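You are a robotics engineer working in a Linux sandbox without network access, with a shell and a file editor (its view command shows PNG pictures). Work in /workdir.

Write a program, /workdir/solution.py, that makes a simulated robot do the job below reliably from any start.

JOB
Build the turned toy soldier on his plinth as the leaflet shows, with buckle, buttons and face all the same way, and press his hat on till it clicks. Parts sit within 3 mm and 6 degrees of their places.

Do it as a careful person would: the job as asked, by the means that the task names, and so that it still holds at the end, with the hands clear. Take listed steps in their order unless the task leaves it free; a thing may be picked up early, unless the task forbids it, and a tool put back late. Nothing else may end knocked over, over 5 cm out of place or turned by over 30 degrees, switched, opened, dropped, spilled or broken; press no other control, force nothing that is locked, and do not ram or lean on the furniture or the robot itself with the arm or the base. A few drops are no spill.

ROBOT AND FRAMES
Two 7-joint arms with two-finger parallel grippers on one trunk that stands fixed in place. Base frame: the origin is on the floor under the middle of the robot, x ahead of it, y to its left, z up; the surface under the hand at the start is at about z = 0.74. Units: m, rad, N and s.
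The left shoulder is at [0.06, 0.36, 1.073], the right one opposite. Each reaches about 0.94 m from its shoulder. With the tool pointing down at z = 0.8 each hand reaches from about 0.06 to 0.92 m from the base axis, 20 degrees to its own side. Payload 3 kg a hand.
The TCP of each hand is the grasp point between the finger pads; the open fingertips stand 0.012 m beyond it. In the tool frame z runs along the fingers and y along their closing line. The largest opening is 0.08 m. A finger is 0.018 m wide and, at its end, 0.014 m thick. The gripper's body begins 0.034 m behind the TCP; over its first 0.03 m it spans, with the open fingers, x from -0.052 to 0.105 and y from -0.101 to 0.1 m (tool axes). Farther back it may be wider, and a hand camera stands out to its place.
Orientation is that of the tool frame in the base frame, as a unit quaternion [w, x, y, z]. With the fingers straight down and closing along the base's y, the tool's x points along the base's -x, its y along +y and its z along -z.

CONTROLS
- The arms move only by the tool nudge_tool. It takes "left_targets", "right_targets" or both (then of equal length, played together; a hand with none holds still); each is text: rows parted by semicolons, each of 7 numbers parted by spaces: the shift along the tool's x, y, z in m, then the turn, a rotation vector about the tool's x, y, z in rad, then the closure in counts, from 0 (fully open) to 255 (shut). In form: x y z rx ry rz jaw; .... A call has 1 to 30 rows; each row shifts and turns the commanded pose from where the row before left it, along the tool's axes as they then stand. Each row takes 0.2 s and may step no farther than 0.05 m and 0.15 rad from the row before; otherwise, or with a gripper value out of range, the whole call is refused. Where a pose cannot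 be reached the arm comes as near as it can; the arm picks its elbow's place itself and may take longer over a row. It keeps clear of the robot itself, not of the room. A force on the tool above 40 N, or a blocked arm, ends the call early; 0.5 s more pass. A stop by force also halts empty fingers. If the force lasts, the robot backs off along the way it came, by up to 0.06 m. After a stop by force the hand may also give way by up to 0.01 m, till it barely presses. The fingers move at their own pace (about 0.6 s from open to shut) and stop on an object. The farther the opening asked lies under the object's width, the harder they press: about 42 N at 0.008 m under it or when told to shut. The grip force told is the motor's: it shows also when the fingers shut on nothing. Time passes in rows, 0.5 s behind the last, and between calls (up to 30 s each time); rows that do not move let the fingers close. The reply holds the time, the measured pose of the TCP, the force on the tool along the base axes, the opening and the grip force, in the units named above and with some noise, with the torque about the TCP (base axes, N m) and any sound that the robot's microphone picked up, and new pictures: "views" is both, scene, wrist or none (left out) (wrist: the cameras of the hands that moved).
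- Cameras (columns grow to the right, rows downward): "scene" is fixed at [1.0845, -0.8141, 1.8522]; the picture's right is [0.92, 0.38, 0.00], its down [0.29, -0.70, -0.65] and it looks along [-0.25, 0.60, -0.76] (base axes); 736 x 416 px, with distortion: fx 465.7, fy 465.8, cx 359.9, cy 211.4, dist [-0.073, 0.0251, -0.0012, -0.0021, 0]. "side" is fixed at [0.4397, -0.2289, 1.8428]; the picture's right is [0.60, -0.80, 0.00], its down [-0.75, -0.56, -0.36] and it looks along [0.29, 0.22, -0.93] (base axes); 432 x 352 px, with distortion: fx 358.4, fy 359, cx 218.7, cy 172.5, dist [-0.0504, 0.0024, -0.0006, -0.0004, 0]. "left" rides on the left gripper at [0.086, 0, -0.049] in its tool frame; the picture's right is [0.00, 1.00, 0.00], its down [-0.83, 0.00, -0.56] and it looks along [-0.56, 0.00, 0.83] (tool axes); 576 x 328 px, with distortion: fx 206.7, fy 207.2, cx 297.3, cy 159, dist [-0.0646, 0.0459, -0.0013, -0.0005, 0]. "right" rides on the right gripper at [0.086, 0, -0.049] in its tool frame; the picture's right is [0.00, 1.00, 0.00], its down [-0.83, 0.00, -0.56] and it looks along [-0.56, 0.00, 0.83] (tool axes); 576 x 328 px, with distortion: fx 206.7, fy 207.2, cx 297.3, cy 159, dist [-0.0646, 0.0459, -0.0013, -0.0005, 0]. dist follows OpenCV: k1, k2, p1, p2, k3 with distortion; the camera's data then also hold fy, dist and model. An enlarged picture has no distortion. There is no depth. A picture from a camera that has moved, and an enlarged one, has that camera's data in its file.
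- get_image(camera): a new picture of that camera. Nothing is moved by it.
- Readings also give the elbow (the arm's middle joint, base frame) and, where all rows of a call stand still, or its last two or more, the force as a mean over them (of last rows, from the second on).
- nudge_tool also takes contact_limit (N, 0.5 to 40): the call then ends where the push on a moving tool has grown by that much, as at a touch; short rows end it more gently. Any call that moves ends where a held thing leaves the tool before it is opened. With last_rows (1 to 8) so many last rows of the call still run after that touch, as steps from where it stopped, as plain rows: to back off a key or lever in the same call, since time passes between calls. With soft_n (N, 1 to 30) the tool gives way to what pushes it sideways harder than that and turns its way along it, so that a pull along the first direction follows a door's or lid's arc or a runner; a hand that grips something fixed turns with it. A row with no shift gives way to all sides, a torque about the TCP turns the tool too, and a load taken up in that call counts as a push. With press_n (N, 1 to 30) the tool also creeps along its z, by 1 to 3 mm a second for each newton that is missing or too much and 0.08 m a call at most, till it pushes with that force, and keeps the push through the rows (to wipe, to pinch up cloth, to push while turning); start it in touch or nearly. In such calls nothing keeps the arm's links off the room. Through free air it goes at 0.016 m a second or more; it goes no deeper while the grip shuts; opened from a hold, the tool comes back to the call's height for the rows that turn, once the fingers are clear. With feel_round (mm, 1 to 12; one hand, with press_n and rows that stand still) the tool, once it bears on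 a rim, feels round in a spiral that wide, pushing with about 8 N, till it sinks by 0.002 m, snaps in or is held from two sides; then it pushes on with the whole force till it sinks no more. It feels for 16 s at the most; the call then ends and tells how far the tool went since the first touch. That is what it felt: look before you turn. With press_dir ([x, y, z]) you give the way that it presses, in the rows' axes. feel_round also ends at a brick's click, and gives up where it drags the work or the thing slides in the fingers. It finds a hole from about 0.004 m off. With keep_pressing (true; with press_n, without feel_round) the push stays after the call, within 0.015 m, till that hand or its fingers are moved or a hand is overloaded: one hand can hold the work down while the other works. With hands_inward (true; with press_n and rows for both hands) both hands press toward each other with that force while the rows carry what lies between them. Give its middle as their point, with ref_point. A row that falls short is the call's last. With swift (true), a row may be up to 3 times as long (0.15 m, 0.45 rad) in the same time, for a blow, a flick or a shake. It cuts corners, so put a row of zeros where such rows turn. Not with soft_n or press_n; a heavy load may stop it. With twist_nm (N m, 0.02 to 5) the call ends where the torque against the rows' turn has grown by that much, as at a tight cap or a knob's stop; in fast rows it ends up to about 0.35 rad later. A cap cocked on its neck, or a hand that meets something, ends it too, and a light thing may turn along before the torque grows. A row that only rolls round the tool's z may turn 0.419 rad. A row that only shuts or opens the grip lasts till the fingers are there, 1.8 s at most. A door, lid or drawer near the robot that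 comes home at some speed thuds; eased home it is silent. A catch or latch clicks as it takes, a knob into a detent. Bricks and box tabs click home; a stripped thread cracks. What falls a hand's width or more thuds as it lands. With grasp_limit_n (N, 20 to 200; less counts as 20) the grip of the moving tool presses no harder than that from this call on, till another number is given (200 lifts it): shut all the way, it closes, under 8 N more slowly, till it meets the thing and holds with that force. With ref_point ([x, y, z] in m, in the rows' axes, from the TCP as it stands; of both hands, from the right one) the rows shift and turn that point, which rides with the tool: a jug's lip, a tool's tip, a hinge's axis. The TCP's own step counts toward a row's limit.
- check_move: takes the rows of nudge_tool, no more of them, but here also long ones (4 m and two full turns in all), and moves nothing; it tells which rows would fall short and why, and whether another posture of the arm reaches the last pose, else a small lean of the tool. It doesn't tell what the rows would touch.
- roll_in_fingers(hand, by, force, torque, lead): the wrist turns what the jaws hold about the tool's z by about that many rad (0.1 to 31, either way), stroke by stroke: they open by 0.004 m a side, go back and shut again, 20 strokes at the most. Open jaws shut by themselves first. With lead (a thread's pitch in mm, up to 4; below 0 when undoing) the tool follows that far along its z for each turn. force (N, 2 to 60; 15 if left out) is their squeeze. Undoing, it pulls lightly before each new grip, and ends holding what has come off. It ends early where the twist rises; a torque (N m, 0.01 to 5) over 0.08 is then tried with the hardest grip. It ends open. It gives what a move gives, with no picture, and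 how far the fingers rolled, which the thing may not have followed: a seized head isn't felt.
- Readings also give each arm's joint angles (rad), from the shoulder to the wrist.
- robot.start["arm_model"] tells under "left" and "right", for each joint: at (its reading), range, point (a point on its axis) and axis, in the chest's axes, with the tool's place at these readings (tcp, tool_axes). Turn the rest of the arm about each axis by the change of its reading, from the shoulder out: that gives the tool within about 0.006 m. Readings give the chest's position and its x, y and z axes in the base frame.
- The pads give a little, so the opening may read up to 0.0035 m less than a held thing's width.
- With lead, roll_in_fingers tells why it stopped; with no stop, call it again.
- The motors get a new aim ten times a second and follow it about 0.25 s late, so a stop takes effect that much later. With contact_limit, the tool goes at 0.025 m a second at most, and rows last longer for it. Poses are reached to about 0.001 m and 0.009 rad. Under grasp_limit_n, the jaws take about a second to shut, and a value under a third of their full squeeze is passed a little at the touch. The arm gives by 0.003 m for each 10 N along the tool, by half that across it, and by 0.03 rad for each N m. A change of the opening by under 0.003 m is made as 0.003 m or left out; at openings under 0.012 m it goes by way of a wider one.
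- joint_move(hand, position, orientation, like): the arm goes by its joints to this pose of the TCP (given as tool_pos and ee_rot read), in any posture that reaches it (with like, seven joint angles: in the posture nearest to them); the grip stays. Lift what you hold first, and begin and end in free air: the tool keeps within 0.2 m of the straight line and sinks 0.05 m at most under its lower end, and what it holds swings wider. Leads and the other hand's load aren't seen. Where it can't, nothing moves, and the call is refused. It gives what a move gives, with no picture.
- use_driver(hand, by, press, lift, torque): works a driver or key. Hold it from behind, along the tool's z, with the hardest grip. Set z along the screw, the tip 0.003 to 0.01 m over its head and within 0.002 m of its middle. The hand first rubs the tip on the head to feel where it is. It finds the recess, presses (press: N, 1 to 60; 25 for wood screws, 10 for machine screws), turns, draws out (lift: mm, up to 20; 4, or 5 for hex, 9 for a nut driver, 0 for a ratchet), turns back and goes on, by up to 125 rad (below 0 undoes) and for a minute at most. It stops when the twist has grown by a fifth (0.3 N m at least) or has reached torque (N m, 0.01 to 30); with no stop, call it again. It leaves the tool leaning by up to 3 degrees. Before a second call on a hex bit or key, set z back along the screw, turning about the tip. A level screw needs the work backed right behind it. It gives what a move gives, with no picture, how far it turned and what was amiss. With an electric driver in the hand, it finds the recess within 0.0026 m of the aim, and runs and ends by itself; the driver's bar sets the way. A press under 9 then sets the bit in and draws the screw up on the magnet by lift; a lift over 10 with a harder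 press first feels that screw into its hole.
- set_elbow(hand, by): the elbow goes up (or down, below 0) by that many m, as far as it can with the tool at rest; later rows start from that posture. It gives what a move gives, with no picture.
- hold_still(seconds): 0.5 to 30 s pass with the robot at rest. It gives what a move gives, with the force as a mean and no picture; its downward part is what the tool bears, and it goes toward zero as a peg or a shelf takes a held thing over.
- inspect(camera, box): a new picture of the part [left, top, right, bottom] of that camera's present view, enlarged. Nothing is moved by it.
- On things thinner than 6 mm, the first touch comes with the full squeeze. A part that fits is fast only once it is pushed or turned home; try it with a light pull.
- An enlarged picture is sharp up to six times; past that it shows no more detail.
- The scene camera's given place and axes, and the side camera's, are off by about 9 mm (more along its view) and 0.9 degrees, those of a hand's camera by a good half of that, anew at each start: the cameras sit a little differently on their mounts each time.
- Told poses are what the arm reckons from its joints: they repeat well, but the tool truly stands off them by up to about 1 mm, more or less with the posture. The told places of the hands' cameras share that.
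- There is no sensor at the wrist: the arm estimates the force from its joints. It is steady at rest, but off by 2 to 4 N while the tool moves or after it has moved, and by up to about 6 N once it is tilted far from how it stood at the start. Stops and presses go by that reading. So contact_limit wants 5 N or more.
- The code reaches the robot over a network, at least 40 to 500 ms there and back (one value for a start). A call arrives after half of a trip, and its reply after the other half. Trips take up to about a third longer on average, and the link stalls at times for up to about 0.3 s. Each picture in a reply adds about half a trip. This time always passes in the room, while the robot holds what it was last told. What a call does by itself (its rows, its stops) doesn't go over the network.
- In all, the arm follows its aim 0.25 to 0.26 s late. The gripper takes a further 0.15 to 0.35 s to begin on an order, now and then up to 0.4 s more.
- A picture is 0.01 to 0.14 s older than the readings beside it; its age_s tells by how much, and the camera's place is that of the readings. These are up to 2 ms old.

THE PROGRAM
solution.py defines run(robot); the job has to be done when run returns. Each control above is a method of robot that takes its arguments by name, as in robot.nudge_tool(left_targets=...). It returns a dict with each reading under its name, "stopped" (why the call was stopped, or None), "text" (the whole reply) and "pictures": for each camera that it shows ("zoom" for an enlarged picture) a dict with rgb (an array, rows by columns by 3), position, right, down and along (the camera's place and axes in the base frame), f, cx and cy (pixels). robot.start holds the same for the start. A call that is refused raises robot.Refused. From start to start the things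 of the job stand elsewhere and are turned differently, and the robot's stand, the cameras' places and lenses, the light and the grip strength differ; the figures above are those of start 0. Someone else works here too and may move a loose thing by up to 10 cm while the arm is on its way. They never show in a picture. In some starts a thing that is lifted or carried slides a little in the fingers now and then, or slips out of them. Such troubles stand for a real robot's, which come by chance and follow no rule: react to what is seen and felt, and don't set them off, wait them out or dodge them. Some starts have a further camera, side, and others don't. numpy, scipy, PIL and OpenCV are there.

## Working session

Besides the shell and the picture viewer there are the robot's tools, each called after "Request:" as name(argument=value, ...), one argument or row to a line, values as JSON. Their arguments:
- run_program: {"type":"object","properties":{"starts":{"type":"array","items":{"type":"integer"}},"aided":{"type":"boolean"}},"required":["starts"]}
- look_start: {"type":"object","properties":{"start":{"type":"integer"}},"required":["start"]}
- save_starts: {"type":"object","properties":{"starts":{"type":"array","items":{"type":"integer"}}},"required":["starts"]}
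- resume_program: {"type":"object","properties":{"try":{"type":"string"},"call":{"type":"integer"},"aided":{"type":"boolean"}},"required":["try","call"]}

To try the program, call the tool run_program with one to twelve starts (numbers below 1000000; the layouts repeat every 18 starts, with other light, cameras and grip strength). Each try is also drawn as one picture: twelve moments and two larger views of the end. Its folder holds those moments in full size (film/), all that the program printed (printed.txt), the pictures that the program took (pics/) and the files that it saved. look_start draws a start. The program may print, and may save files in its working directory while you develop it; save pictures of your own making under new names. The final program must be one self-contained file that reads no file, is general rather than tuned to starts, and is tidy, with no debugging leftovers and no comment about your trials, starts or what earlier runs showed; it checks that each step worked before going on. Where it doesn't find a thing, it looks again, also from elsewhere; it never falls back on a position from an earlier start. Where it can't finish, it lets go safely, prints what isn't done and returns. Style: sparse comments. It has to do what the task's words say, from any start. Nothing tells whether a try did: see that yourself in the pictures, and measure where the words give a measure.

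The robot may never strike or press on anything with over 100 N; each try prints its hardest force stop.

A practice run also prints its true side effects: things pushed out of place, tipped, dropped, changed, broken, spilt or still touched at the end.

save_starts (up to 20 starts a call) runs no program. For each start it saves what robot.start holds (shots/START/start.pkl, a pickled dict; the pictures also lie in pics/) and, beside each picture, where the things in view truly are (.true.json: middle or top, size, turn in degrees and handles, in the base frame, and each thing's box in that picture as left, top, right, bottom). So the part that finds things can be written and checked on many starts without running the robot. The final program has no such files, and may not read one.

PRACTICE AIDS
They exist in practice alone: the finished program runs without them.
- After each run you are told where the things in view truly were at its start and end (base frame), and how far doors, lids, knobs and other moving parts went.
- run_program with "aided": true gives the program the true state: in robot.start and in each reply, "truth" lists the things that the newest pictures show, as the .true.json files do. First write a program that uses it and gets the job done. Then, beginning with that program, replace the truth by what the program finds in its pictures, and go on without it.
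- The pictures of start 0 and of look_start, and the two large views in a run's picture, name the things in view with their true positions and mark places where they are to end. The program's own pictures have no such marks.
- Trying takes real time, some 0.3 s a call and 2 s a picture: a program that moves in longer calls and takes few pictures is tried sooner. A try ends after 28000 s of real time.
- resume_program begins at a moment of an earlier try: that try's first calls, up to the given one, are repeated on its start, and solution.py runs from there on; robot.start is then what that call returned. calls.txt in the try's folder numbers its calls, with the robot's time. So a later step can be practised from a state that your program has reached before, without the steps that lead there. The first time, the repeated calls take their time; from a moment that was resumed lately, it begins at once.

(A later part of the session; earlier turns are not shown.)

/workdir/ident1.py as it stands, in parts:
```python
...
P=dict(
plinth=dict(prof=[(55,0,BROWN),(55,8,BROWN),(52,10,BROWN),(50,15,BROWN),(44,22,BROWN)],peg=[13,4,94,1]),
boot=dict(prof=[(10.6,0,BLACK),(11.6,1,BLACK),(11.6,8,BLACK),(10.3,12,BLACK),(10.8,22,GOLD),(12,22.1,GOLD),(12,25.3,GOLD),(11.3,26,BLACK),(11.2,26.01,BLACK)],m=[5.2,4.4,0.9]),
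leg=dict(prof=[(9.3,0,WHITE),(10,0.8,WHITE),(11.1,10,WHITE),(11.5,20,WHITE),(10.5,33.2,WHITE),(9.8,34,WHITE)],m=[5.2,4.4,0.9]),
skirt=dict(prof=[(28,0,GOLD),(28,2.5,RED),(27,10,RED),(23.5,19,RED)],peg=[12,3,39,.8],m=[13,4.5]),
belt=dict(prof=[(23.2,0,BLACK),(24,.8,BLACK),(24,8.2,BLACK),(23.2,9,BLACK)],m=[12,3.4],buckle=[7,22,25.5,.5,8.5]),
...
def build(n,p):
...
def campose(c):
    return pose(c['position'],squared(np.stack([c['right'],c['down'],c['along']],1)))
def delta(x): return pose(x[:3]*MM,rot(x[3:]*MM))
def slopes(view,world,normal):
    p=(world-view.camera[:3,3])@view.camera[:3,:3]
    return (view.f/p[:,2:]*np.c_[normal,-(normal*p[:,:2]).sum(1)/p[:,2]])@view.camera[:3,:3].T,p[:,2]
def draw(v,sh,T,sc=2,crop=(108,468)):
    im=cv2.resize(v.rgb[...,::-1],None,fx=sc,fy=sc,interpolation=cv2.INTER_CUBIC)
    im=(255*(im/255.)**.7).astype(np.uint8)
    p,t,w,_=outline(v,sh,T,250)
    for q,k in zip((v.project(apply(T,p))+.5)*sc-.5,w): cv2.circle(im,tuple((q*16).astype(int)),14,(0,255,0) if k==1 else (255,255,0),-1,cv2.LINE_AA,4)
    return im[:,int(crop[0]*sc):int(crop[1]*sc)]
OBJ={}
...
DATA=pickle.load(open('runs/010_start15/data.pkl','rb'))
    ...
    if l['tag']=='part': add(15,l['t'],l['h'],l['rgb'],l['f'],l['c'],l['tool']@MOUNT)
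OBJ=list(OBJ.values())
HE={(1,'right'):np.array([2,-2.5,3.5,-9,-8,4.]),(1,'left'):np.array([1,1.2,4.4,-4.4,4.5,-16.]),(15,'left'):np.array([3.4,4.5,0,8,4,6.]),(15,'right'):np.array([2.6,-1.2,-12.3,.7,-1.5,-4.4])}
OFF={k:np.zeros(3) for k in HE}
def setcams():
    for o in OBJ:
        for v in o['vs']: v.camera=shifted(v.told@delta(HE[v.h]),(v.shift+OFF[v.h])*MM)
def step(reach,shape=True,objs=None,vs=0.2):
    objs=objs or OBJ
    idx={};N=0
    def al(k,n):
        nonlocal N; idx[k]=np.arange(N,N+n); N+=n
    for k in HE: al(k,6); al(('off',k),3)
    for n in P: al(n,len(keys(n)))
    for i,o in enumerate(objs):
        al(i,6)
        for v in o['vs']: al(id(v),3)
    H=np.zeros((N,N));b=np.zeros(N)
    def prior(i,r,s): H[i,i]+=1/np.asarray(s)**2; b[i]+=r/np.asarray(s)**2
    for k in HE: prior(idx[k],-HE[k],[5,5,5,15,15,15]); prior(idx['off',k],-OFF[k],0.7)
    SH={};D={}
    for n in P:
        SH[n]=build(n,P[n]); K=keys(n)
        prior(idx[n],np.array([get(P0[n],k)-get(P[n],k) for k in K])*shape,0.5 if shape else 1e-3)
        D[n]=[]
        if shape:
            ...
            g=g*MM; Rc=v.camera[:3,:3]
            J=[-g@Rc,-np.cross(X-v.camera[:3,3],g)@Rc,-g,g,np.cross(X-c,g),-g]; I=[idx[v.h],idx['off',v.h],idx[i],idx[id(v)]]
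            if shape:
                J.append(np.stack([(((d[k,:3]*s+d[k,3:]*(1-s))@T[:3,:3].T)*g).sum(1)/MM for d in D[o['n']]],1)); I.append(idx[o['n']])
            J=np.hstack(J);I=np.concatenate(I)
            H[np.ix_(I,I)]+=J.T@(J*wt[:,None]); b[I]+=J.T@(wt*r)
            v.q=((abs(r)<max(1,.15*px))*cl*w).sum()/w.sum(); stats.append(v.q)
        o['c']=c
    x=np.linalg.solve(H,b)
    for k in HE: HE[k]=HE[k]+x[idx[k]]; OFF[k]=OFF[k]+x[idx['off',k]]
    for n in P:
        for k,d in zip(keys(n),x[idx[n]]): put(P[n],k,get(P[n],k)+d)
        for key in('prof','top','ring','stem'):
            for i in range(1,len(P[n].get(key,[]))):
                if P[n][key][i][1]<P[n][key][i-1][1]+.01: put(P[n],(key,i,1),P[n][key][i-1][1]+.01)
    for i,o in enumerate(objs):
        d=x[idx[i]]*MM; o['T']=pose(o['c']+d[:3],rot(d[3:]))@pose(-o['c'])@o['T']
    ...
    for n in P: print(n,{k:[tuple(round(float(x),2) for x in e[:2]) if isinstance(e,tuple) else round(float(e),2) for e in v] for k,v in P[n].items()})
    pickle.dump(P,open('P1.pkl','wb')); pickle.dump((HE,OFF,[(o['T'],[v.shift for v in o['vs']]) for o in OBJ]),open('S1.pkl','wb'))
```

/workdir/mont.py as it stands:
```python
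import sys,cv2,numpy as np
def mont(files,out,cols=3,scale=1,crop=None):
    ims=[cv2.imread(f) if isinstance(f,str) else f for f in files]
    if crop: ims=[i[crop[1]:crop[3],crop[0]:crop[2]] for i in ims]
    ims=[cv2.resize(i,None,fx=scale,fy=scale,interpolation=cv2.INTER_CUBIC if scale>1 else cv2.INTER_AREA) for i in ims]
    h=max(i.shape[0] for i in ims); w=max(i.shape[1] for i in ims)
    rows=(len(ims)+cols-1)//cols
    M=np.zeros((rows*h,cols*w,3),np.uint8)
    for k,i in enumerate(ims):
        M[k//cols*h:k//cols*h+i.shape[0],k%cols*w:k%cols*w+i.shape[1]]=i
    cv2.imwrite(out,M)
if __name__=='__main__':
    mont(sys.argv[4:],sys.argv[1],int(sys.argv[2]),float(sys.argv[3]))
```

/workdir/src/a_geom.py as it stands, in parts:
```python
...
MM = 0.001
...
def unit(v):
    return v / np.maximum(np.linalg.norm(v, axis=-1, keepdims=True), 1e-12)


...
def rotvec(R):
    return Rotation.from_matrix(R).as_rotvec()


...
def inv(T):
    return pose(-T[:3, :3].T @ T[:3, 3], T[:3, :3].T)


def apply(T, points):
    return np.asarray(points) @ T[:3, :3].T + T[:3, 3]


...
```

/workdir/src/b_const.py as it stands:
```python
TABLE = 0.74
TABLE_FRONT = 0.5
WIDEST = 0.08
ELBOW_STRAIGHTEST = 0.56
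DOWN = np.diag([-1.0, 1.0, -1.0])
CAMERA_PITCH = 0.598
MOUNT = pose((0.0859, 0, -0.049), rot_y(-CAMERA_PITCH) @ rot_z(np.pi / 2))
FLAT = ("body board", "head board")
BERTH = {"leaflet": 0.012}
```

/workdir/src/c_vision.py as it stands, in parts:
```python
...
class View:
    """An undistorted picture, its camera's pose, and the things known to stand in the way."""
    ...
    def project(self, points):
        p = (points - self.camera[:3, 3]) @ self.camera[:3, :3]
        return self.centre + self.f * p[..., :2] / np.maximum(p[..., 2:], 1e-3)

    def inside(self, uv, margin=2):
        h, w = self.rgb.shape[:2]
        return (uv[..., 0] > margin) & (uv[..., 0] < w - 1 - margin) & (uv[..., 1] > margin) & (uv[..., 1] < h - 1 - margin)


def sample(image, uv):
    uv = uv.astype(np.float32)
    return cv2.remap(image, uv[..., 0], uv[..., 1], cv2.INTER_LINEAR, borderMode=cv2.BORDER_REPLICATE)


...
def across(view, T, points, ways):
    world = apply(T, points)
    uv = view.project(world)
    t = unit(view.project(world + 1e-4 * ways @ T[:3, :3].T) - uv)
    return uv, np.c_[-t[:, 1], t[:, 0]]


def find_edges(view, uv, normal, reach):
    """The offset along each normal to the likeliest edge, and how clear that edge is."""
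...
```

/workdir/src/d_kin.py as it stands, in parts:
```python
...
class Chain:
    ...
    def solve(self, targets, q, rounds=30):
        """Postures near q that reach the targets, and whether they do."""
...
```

```bash
cd /workdir; python - <<'E'
s=open('ident1.py').read()
s=s.replace("def step(","""FING=np.array([(8.9,14.05,7,8.9,14.15,-4.5),(8.73,9.3,7.5,8.73,9.3,-4.5),(7.7,13,10.3,7.7,1,10.3),(-8.6,7,-5.6,-8.6,1,-5.6),(7.5,7.9,-6,-7,7.9,-6),(9.1,16,-7,9.7,24.5,-21),(9.9,26,-23.5,10.3,26.2,-30)])
if os.path.exists('F1.pkl'): FING=pickle.load(open('F1.pkl','rb'))
FING0=FING.copy()
FV=[]
for l in DATA:
    if l['tag']=='finger':
        v=View(l['rgb'],l['f'],l['c'],MOUNT); v.w=l['w']; v.h=(15,l['h']); FV.append(v)
def fpoints(v):
    s=np.linspace(0,1,14); k=np.repeat(np.arange(len(FING)),14); s=np.tile(s,len(FING))[:,None]
    k=np.r_[k,k];s=np.r_[s,s];sg=np.ones((len(k),3));sg[len(k)//2:,1]=-1
    X=((FING[k,:3]*s+FING[k,3:]*(1-s))*MM+[0,v.w/2,0])*sg; t=unit(FING[k,3:]-FING[k,:3])*sg
    v.camera=MOUNT@delta(HE[v.h]); m=v.inside(v.project(X),4)
    return X[m],t[m],k[m],s[m],sg[m]
def step(""")
s=s.replace("    H=np.zeros((N,N))","    al('fing',FING.size)\n    for v in FV: al(id(v),1)\n    H=np.zeros((N,N))")
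s=s.replace("    x=np.linalg.solve(H,b)","""    prior(idx['fing'],(FING0-FING).ravel(),1.)
    for v in FV:
        prior(idx[id(v)],0,0.03)
        X,t,k,s,sg=fpoints(v);uv,nm=across(v,np.eye(4),X,t); g,z=slopes(v,X,nm); g=g*MM; px=v.f/z.mean()*MM
        r,cl=find_edges(v,uv,nm,max(reach*px,1.5)); wt=cl/(1+(r/max(reach*px/3,.4))**2)**2/.3**2*.3
        Jf=np.zeros((len(X),len(FING),6)); Jf[np.arange(len(X)),k]=np.c_[g*sg*s,g*sg*(1-s)]
        Rc=v.camera[:3,:3]
        J=np.c_[-g@Rc,-np.cross(X-v.camera[:3,3],g)@Rc,Jf.reshape(len(X),-1),(g*sg)[:,1]];I=np.r_[idx[v.h],idx['fing'],idx[id(v)]]
        H[np.ix_(I,I)]+=J.T@(J*wt[:,None]); b[I]+=J.T@(wt*r); v.r=np.array([np.median(r[k==j]) if (k==j).any() else 0 for j in range(len(FING))])
    x=np.linalg.solve(H,b); FING[:]+=x[idx['fing']].reshape(-1,6)""")
s=s.replace("    pickle.dump(P,","    print(FING); [print(v.h,v.w,v.r) for v in FV]; pickle.dump(FING,open('F1.pkl','wb'))\n    pickle.dump(P,")
s=s.replace("OBJ=list(OBJ.values())","OBJ=[o for k,o in OBJ.items() if not(k[0]==1 and k[2][0]>.94)]")
open('ident1.py','w').write(s)
E
rm S1.pkl;  python ident1.py >/dev/null; python ident1.py | grep -v '^15 \|^1 '
cat > f0.py <<'E'
from ident1 import *
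a,b,c=pickle.load(open('S1.pkl','rb')); HE.update(a); OFF.update(b)
ims=[]
for v in FV:
    im=(255*(v.rgb[...,::-1]/255.)**.6).astype(np.uint8).copy()
    for q in v.project(fpoints(v)[0]): cv2.circle(im,tuple((q*16).astype(int)),14,(0,255,0),-1,cv2.LINE_AA,4)
    ims.append(im)
mont(ims,'v/a.png',3,1)
E
python f0.py
```

```text
1.2 0.8024880480259914
0.8 0.8201206540459007
0.6 0.8259103050350998
0.5 0.82693455583773
0.4 0.8268718176014834
0.4 0.826400763522141
(1, 'right') [ 1.99 -2.72  3.53 -9.29 -6.26  1.79] [-0.85  0.92 -0.26]
(1, 'left') [  1.48   0.89   3.54  -5.53   2.41 -14.22] [0.32 0.96 0.39]
(15, 'left') [ 3.24  2.9  -1.28 -1.41  5.76  6.65] [ 0.77 -1.1   0.28]
(15, 'right') [  2.53  -1.06 -12.73   1.16  -1.02  -5.05] [ 0.92  1.06 -0.03]
plinth {'prof': [(54.75, 0.0), (54.92, 8.29), (52.56, 10.24), (50.47, 15.32), (45.73, 21.24)], 'peg': [13.5, 3.98, 93.71, 1.03]}
boot {'prof': [(11.29, 0.0), (12.07, 0.56), (12.13, 6.09), (10.37, 10.44), (10.97, 21.67), (12.17, 22.04), (12.22, 25.5), (11.52, 26.13), (11.52, 26.15)], 'm': [5.37, 4.4, 0.9]}
leg {'prof': [(9.73, 0.0), (10.39, 0.61), (11.25, 10.3), (11.43, 20.69), (10.44, 33.45), (9.8, 34.09)], 'm': [5.37, 4.4, 0.9]}
skirt {'prof': [(27.88, 0.0), (27.94, 2.63), (27.98, 7.83), (24.05, 17.68)], 'peg': [12.02, 3.01, 38.7, 1.03], 'm': [13.52, 4.38]}
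belt {'prof': [(23.49, 0.0), (24.3, 0.59), (24.45, 8.21), (23.66, 9.1)], 'm': [11.99, 3.41], 'buckle': [6.93, 23.37, 25.71, 0.65, 8.36]}
chest {'prof': [(23.37, 0.0), (24.5, 7.89), (25.73, 20.03), (26.12, 31.71), (25.64, 37.29), (22.73, 41.56)], 'peg': [12.04, 3.02, 50.25, 1.01]}
yoke {'prof': [(13.89, 0.0), (14.0, 8.95)], 'core': [34.71], 'peg': [0.0, 3.99, 23.02, 1.21], 'm': [12.0, 3.35, 36.48, 6.81]}
arm {'prof': [(6.37, 10.3), (6.33, 15.86), (6.34, 59.69)], 'top': [(10.42, 59.68), (10.42, 68.08), (7.23, 72.13)], 'ball': [5.75, 5.89]}
head {'prof': [(16.87, 0.0), (17.0, 3.36), (19.03, 6.92), (19.61, 18.0), (18.83, 33.36)], 'peg': [0.0, 3.99, 49.34, 1.21], 'nose': [20.97, 18.09, 2.52]}
brim {'prof': [(25.17, 0.0), (25.82, 0.76), (25.87, 3.81), (24.88, 4.86)], 'm': [5.37, 4.4, 0.9]}
hat {'prof': [(19.13, 0.0), (18.72, 5.93), (18.72, 5.94), (21.17, 32.54), (20.38, 33.4)], 'm': [4.17, 3.4, 0.8]}
plume {'prof': [(5.87, 14.49), (7.86, 20.55), (7.89, 28.03), (5.87, 34.3), (3.16, 37.22), (1.86, 38.5)], 'ring': [(5.79, 11.42), (5.84, 14.47)], 'stem': [(2.05, 0.0), (3.01, 0.51), (2.96, 12.0)]}
[[  8.65  14.4    7.     8.77  14.43  -4.5 ]
 [  8.71   9.52   7.5    8.93   9.44  -4.5 ]
 [  7.9   12.99  10.26   7.44   1.01  10.34]
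 [ -8.18   7.09  -6.17  -7.     1.31  -6.62]
 [  7.5    8.07  -6.17  -7.     8.09  -6.18]
 [  9.07  16.08  -6.96  10.42  24.23 -21.08]
 [ 10.38  25.4  -23.44  10.46  25.37 -29.94]]
(15, 'left') 0.0801 [-0.18  0.4  -0.14  0.11  0.04 -0.01  0.04]
(15, 'left') 0.0801 [-0.29  0.01 -0.24 -0.42 -0.3  -0.24  0.  ]
(15, 'left') 0.0499 [-0.7  -0.03 -0.23 -0.1  -0.46 -0.3  -0.18]
(15, 'left') 0.0499 [-0.05  0.49 -0.17 -0.01  0.38  0.02  0.45]
(15, 'left') 0.0251 [-0.36  0.27 -0.1  -0.01  0.01  0.11  0.  ]
(15, 'left') 0.0 [ 0.18  0.47 -0.01 -0.03 -0.1  -0.14 -0.89]
(15, 'right') 0.0801 [ 0.17 -0.34  0.43  0.13  0.02  0.01 -0.25]
(15, 'right') 0.0801 [ 0.05 -0.5   0.04 -0.13 -0.18  0.04 -0.27]
(15, 'right') 0.0499 [-0.04 -0.68 -0.11 -0.14 -0.39 -0.11 -0.4 ]
(15, 'right') 0.0499 [ 0.48 -0.02  0.    0.09  0.31  0.28  0.03]
(15, 'right') 0.0251 [ 0.24 -0.14 -0.12  0.01 -0.03  0.3   0.  ]
(15, 'right') 0.0 [-0.7   0.27 -0.15  0.01 -1.16  0.05 -0.16]
```

View /workdir/v/a.png

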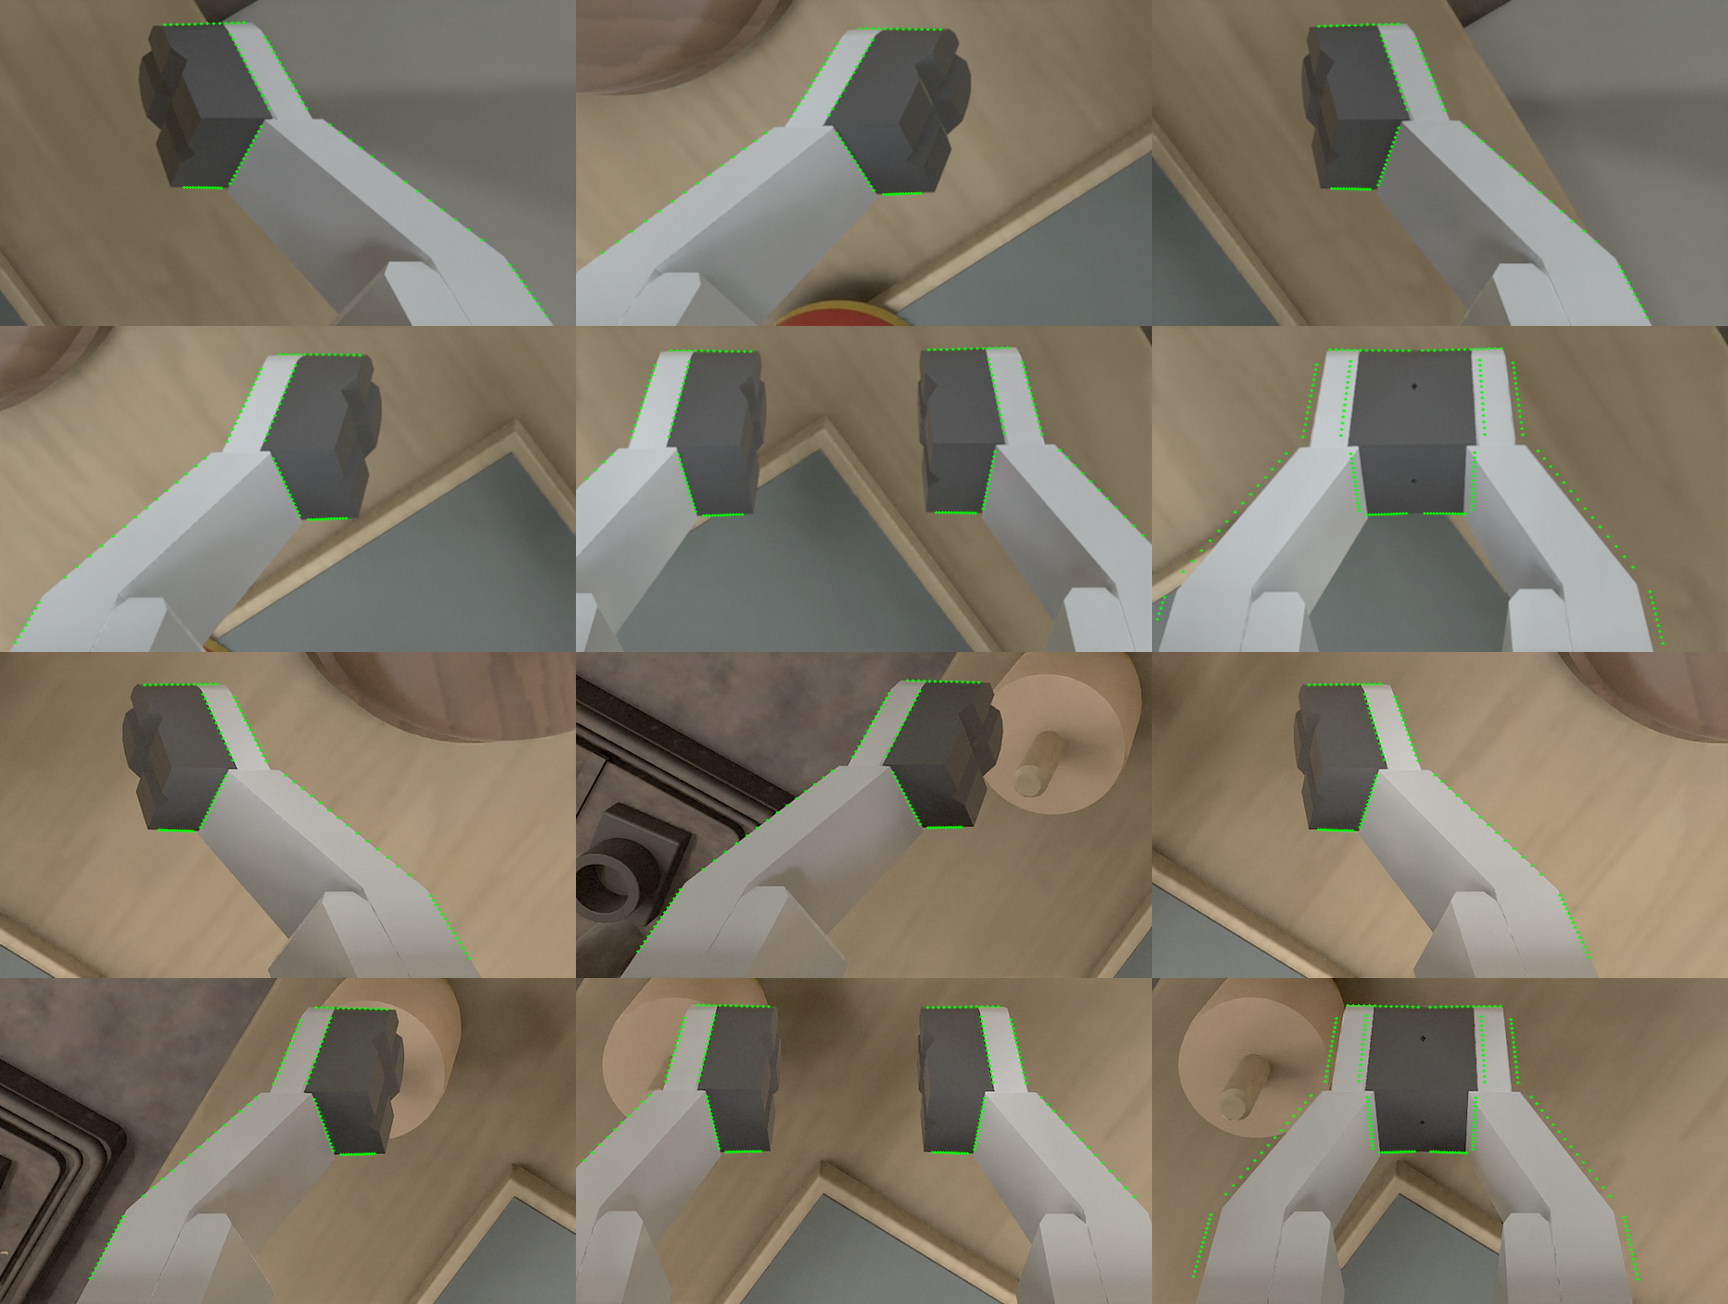

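```bash
cd /workdir; sed -i "s/if l\['tag'\]=='finger':/if l['tag']=='finger' and l['w']>.01:/" ident1.py; python ident1.py | tail -18
cat > f0.py <<'E'
from ident1 import *
a,b,c=pickle.load(open('S1.pkl','rb')); HE.update(a); OFF.update(b)
for o,(T,s) in zip(OBJ,c):
    o['T']=T
    for v,k in zip(o['vs'],s): v.shift=k
setcams()
ims=[]
for o in OBJ:
    if o['n'] in('head','chest'):
        pr=np.array(P[o['n']]['prof'])
        for v in o['vs']:
            e=apply(inv(o['T']),v.camera[:3,3]); 
            print(o['n'],o['run'],e)
            if e[1]>0.02: continue
            x,z=np.meshgrid(np.arange(-25,25,.1),np.arange(45,-2,-.1)); r=np.interp(z,pr[:,1],pr[:,0])+.2
            X=np.dstack([x,-np.sqrt(np.maximum(r*r-x*x,0)),z])*MM
            im=sample(v.rgb,v.project(apply(o['T'],X)))[...,::-1]; im=(255*(im/255.)**.6).astype(np.uint8).copy()
            for k in range(0,500,50): im[:,k]=im[:,k]//2+60; im[min(k,469),:]=im[min(k,469),:]//2+60
            ims.append(im); ims.append(cv2.resize(draw(v,build(o['n'],P[o['n']]),o['T']),None,fx=.69,fy=.69))
mont(ims,'v/a.png',4,1)
E
python f0.py
```

```text
plume {'prof': [(5.87, 14.5), (7.87, 20.6), (7.89, 28.06), (5.88, 34.31), (3.17, 37.23), (1.86, 38.52)], 'ring': [(5.79, 11.43), (5.84, 14.48)], 'stem': [(2.04, 0.0), (3.01, 0.51), (2.96, 12.0)]}
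[[  8.63  14.42   7.     8.77  14.44  -4.5 ]
 [  8.72   9.52   7.5    8.92   9.45  -4.5 ]
 [  7.77  13.    10.32   7.28   1.02  10.44]
 [ -8.43   7.02  -6.08  -6.97   1.32  -6.67]
 [  7.5    8.08  -6.21  -7.     8.09  -6.23]
 [  9.06  16.08  -6.96  10.42  24.22 -21.09]
 [ 10.4   25.39 -23.44  10.46  25.38 -29.94]]
(15, 'left') 0.0801 [-0.17  0.4  -0.13  0.08  0.02 -0.02  0.05]
(15, 'left') 0.0801 [-0.27  0.01 -0.31 -0.33 -0.3  -0.23  0.  ]
(15, 'left') 0.0499 [-0.66 -0.03 -0.18 -0.13 -0.45 -0.32 -0.22]
(15, 'left') 0.0499 [-0.08  0.46 -0.17  0.04  0.34 -0.02  0.39]
(15, 'left') 0.0251 [-0.36  0.27 -0.1  -0.01  0.03  0.13  0.  ]
(15, 'right') 0.0801 [ 0.14 -0.37  0.43  0.08 -0.    0.02 -0.25]
(15, 'right') 0.0801 [ 0.08 -0.48 -0.   -0.09 -0.14  0.03 -0.26]
(15, 'right') 0.0499 [ 0.   -0.65 -0.11 -0.2  -0.38 -0.11 -0.41]
(15, 'right') 0.0499 [ 0.45 -0.02 -0.02  0.1   0.29  0.26  0.05]
(15, 'right') 0.0251 [ 0.25 -0.11 -0.1   0.04 -0.02  0.34  0.  ]
head 1 [-0.   -0.    0.21]
head 1 [ 0.01 -0.13  0.16]
head 1 [-0.15 -0.04  0.12]
chest 1 [-0.13 -0.05  0.18]
chest 1 [-0.07 -0.12  0.15]
chest 1 [-0.14 -0.01  0.15]
chest 15 [-0.03 -0.01  0.17]
chest 15 [-0.07  0.07  0.14]
chest 15 [0.1  0.04 0.13]
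chest 15 [-0.06  0.13  0.08]
chest 15 [0.1  0.1  0.08]
head 15 [-0.03  0.03  0.18]
head 15 [-0.11 -0.01  0.15]
head 15 [0.04 0.11 0.14]
head 15 [-0.15  0.04  0.08]
head 15 [-0.02  0.15  0.08]
head 15 [ 0.02 -0.13  0.12]
```

View /workdir/v/a.png

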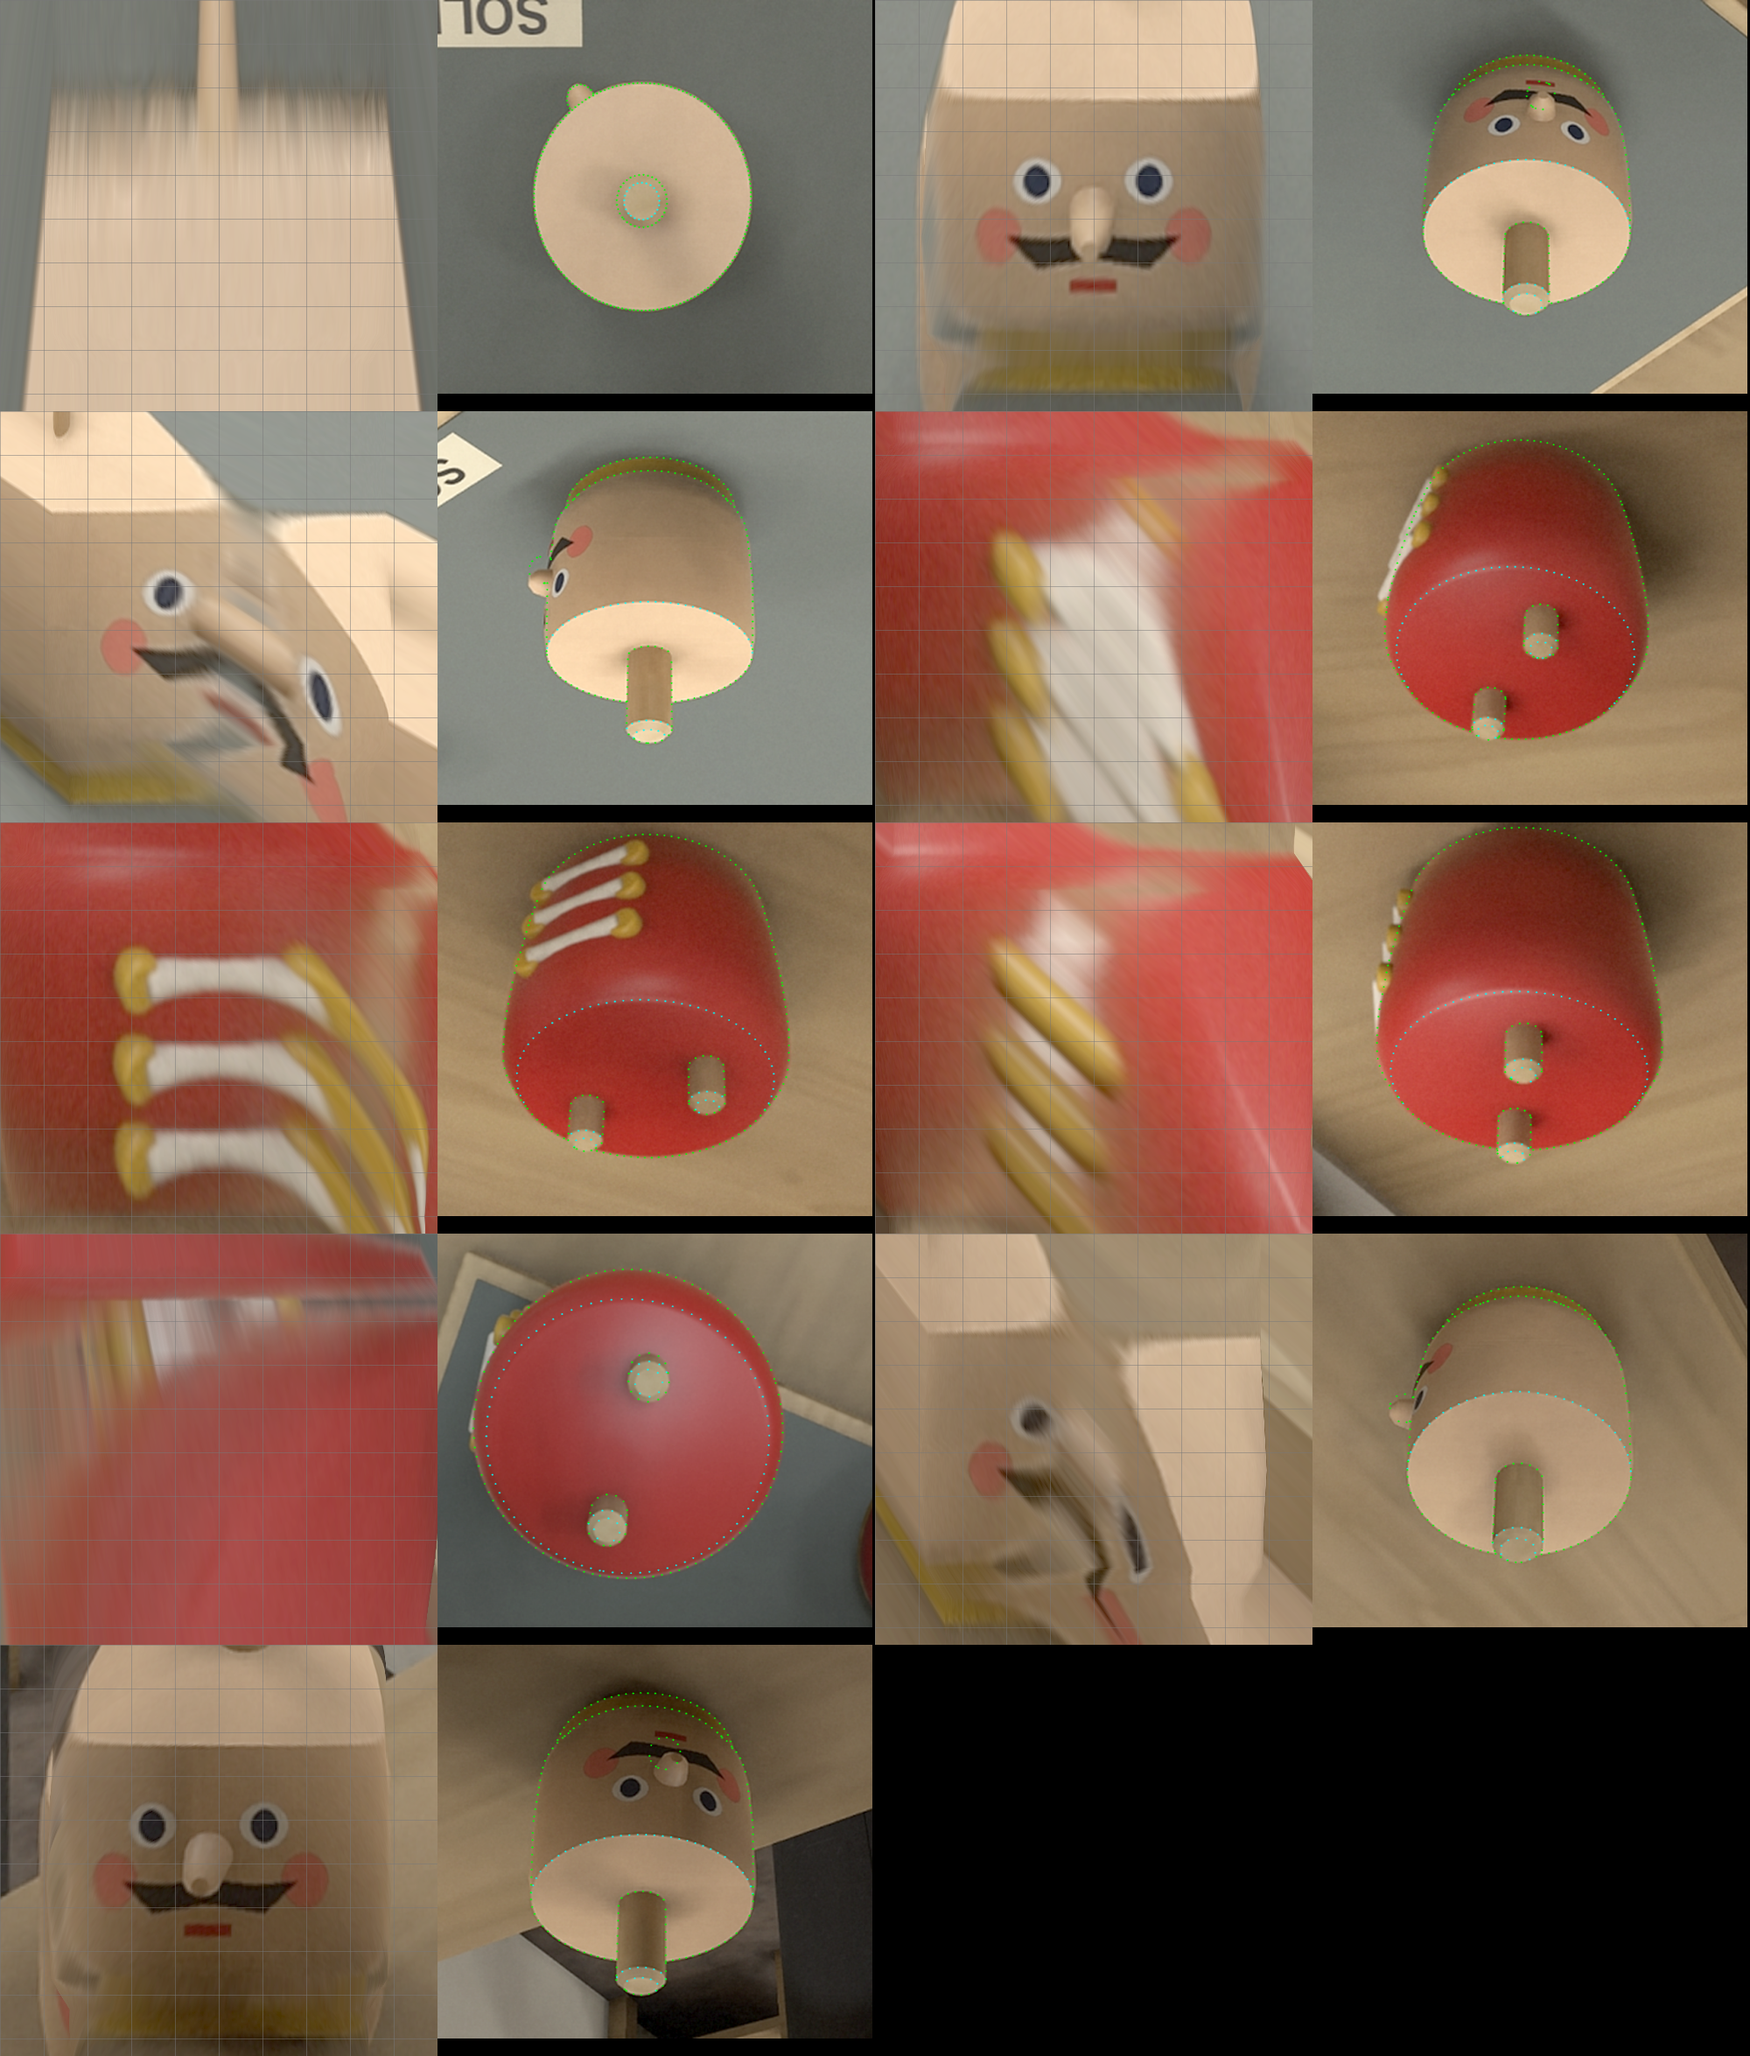

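```bash
cd /workdir; cat > f0.py <<'E'
from ident1 import *
for h in('left','right'):
    d=np.array([l['tool'][:3,3]-l['told'][:3,3] for l in DATA if l['h']==h])/MM
    r=np.array([rotvec(l['tool'][:3,:3]@l['told'][:3,:3].T) for l in DATA if l['h']==h])/MM
    print(h,d.mean(0),d.std(0),r.mean(0),r.std(0))
for s in range(18):
    S=pickle.load(open(f'shots/{s}/start.pkl','rb'))
    o=[]
    for h in('left','right'):
        T=campose(S['pictures'][h])@inv(MOUNT); o+=[(T[:3,3]-S[h+'_tool_pos'])/MM,np.array(S[h+'_tool_pos'])]
    print(s,*o,S['chest position'])
E
python f0.py; cat ortho.py; ls v pics
```

```text
left [-0.45  0.58 -0.63] [0.25 0.24 0.31] [-0.01  1.35 -0.7 ] [0.97 1.22 1.05]
right [-0.8  -0.33 -0.39] [0.31 0.37 0.25] [ 0.17  1.22 -0.56] [1.33 1.55 1.16]
0 [-1.15 -0.05 -0.82] [0.49 0.24 1.03] [ 0.41 -0.95  0.01] [ 0.66 -0.18  1.05] [-0.0002, 0.0, 1.073]
1 [-0.5  -0.94 -0.61] [0.57 0.18 1.01] [ 1.08 -0.47  0.07] [ 0.49 -0.2   1.03] [0.0001, 0.0, 1.0729]
2 [-0.93 -0.11 -0.34] [0.49 0.15 1.  ] [ 0.17 -1.37 -0.25] [ 0.62 -0.27  1.05] [-0.0, -0.0001, 1.073]
3 [-0.72 -0.38 -0.43] [0.54 0.18 1.05] [ 0.4  -0.41 -0.18] [ 0.54 -0.17  1.06] [-0.0, 0.0002, 1.0731]
4 [-1.01 -0.66 -0.79] [0.58 0.31 1.05] [ 0.71 -0.58 -0.36] [ 0.61 -0.14  1.01] [0.0002, 0.0001, 1.0732]
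5 [-0.87  0.4  -0.59] [0.47 0.23 1.04] [-0.82 -0.9  -0.11] [ 0.52 -0.29  1.09] [0.0001, 0.0001, 1.0732]
6 [ 0.48 -0.79 -1.93] [0.64 0.19 1.09] [ 0.74 -0.32 -0.11] [ 0.54 -0.2   1.02] [0.0002, -0.0001, 1.0729]
7 [-0.22 -1.03 -1.01] [0.54 0.19 1.01] [ 1.14 -0.29 -0.11] [ 0.63 -0.26  1.07] [0.0001, -0.0, 1.0728]
8 [ 0.6  -0.64 -0.57] [0.56 0.21 1.03] [ 2.08  0.73 -2.83] [ 0.53 -0.19  1.03] [0.0, -0.0, 1.073]
9 [ 0.01 -0.74 -0.56] [0.58 0.25 1.04] [ 0.91  0.31 -0.06] [ 0.63 -0.17  1.05] [0.0001, 0.0003, 1.0728]
10 [-0.57 -0.42 -0.25] [0.56 0.21 1.05] [ 0.16 -0.95 -0.06] [ 0.58 -0.28  1.  ] [-0.0, 0.0001, 1.073]
11 [ 0.66  0.56 -0.48] [0.55 0.15 1.04] [-0.78  0.56  0.26] [ 0.52 -0.2   0.99] [-0.0, -0.0, 1.0729]
12 [-0.12 -0.61 -0.73] [0.58 0.31 1.08] [0.4  0.74 0.09] [ 0.62 -0.26  1.02] [0.0, -0.0001, 1.0731]
13 [ 0.2   0.9  -0.51] [0.61 0.32 1.  ] [-1.32  0.11 -0.33] [ 0.61 -0.31  1.03] [-0.0, 0.0001, 1.073]
14 [ 0.25 -0.68 -0.52] [0.51 0.24 1.06] [ 0.97  0.44 -0.04] [ 0.59 -0.21  1.05] [-0.0001, -0.0, 1.0729]
15 [-0.73  0.55 -0.53] [0.51 0.25 1.07] [-0.82 -0.45 -0.32] [ 0.53 -0.21  1.08] [0.0002, 0.0001, 1.073]
16 [ 0.9  -0.61 -0.45] [0.6  0.24 1.04] [ 0.37  0.76 -0.23] [ 0.52 -0.26  1.01] [0.0001, 0.0001, 1.0729]
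17 [-0.09 -0.75 -0.36] [0.26 0.59 1.1 ] [-0.05 -0.52 -0.48] [ 0.51 -0.11  1.08] [-0.0, -0.0002, 1.0729]
import pickle,numpy as np,cv2,sys
from base import *
from mont import mont
ims=[]
for s in range(18):
    d=pickle.load(open(f'shots/{s}/start.pkl','rb')); c=d['pictures']['scene']
    Y,X=np.meshgrid(np.arange(0.95,-0.95,-0.004),np.arange(1.4,0.4,-0.004))
    uv=proj(c,np.stack([X,Y,X*0+0.74],-1)).astype('f4')
    im=cv2.remap(c['rgb'][...,::-1].copy(),uv[...,0],uv[...,1],1)
    for y in(0.5,0.6,0.7,0.8,-0.6,-0.7,-0.8): cv2.line(im,(int((0.95-y)/0.004),0),(int((0.95-y)/0.004),250),(0,255,255) if y in(0.6,-0.7) else(255,100,0),1)
    for x in(0.5,1.0): cv2.line(im,(0,int((1.4-x)/.004)),(500,int((1.4-x)/.004)),(255,100,0),1)
    cv2.putText(im,str(s),(5,20),0,0.7,(255,255,255),2)
    ims.append(im)
mont(ims,'v/a.png',4,1)
pics:

v:
a.png
b.png
fing.png
parts0.png
parts1.png
parts2.png
parts3.png
```

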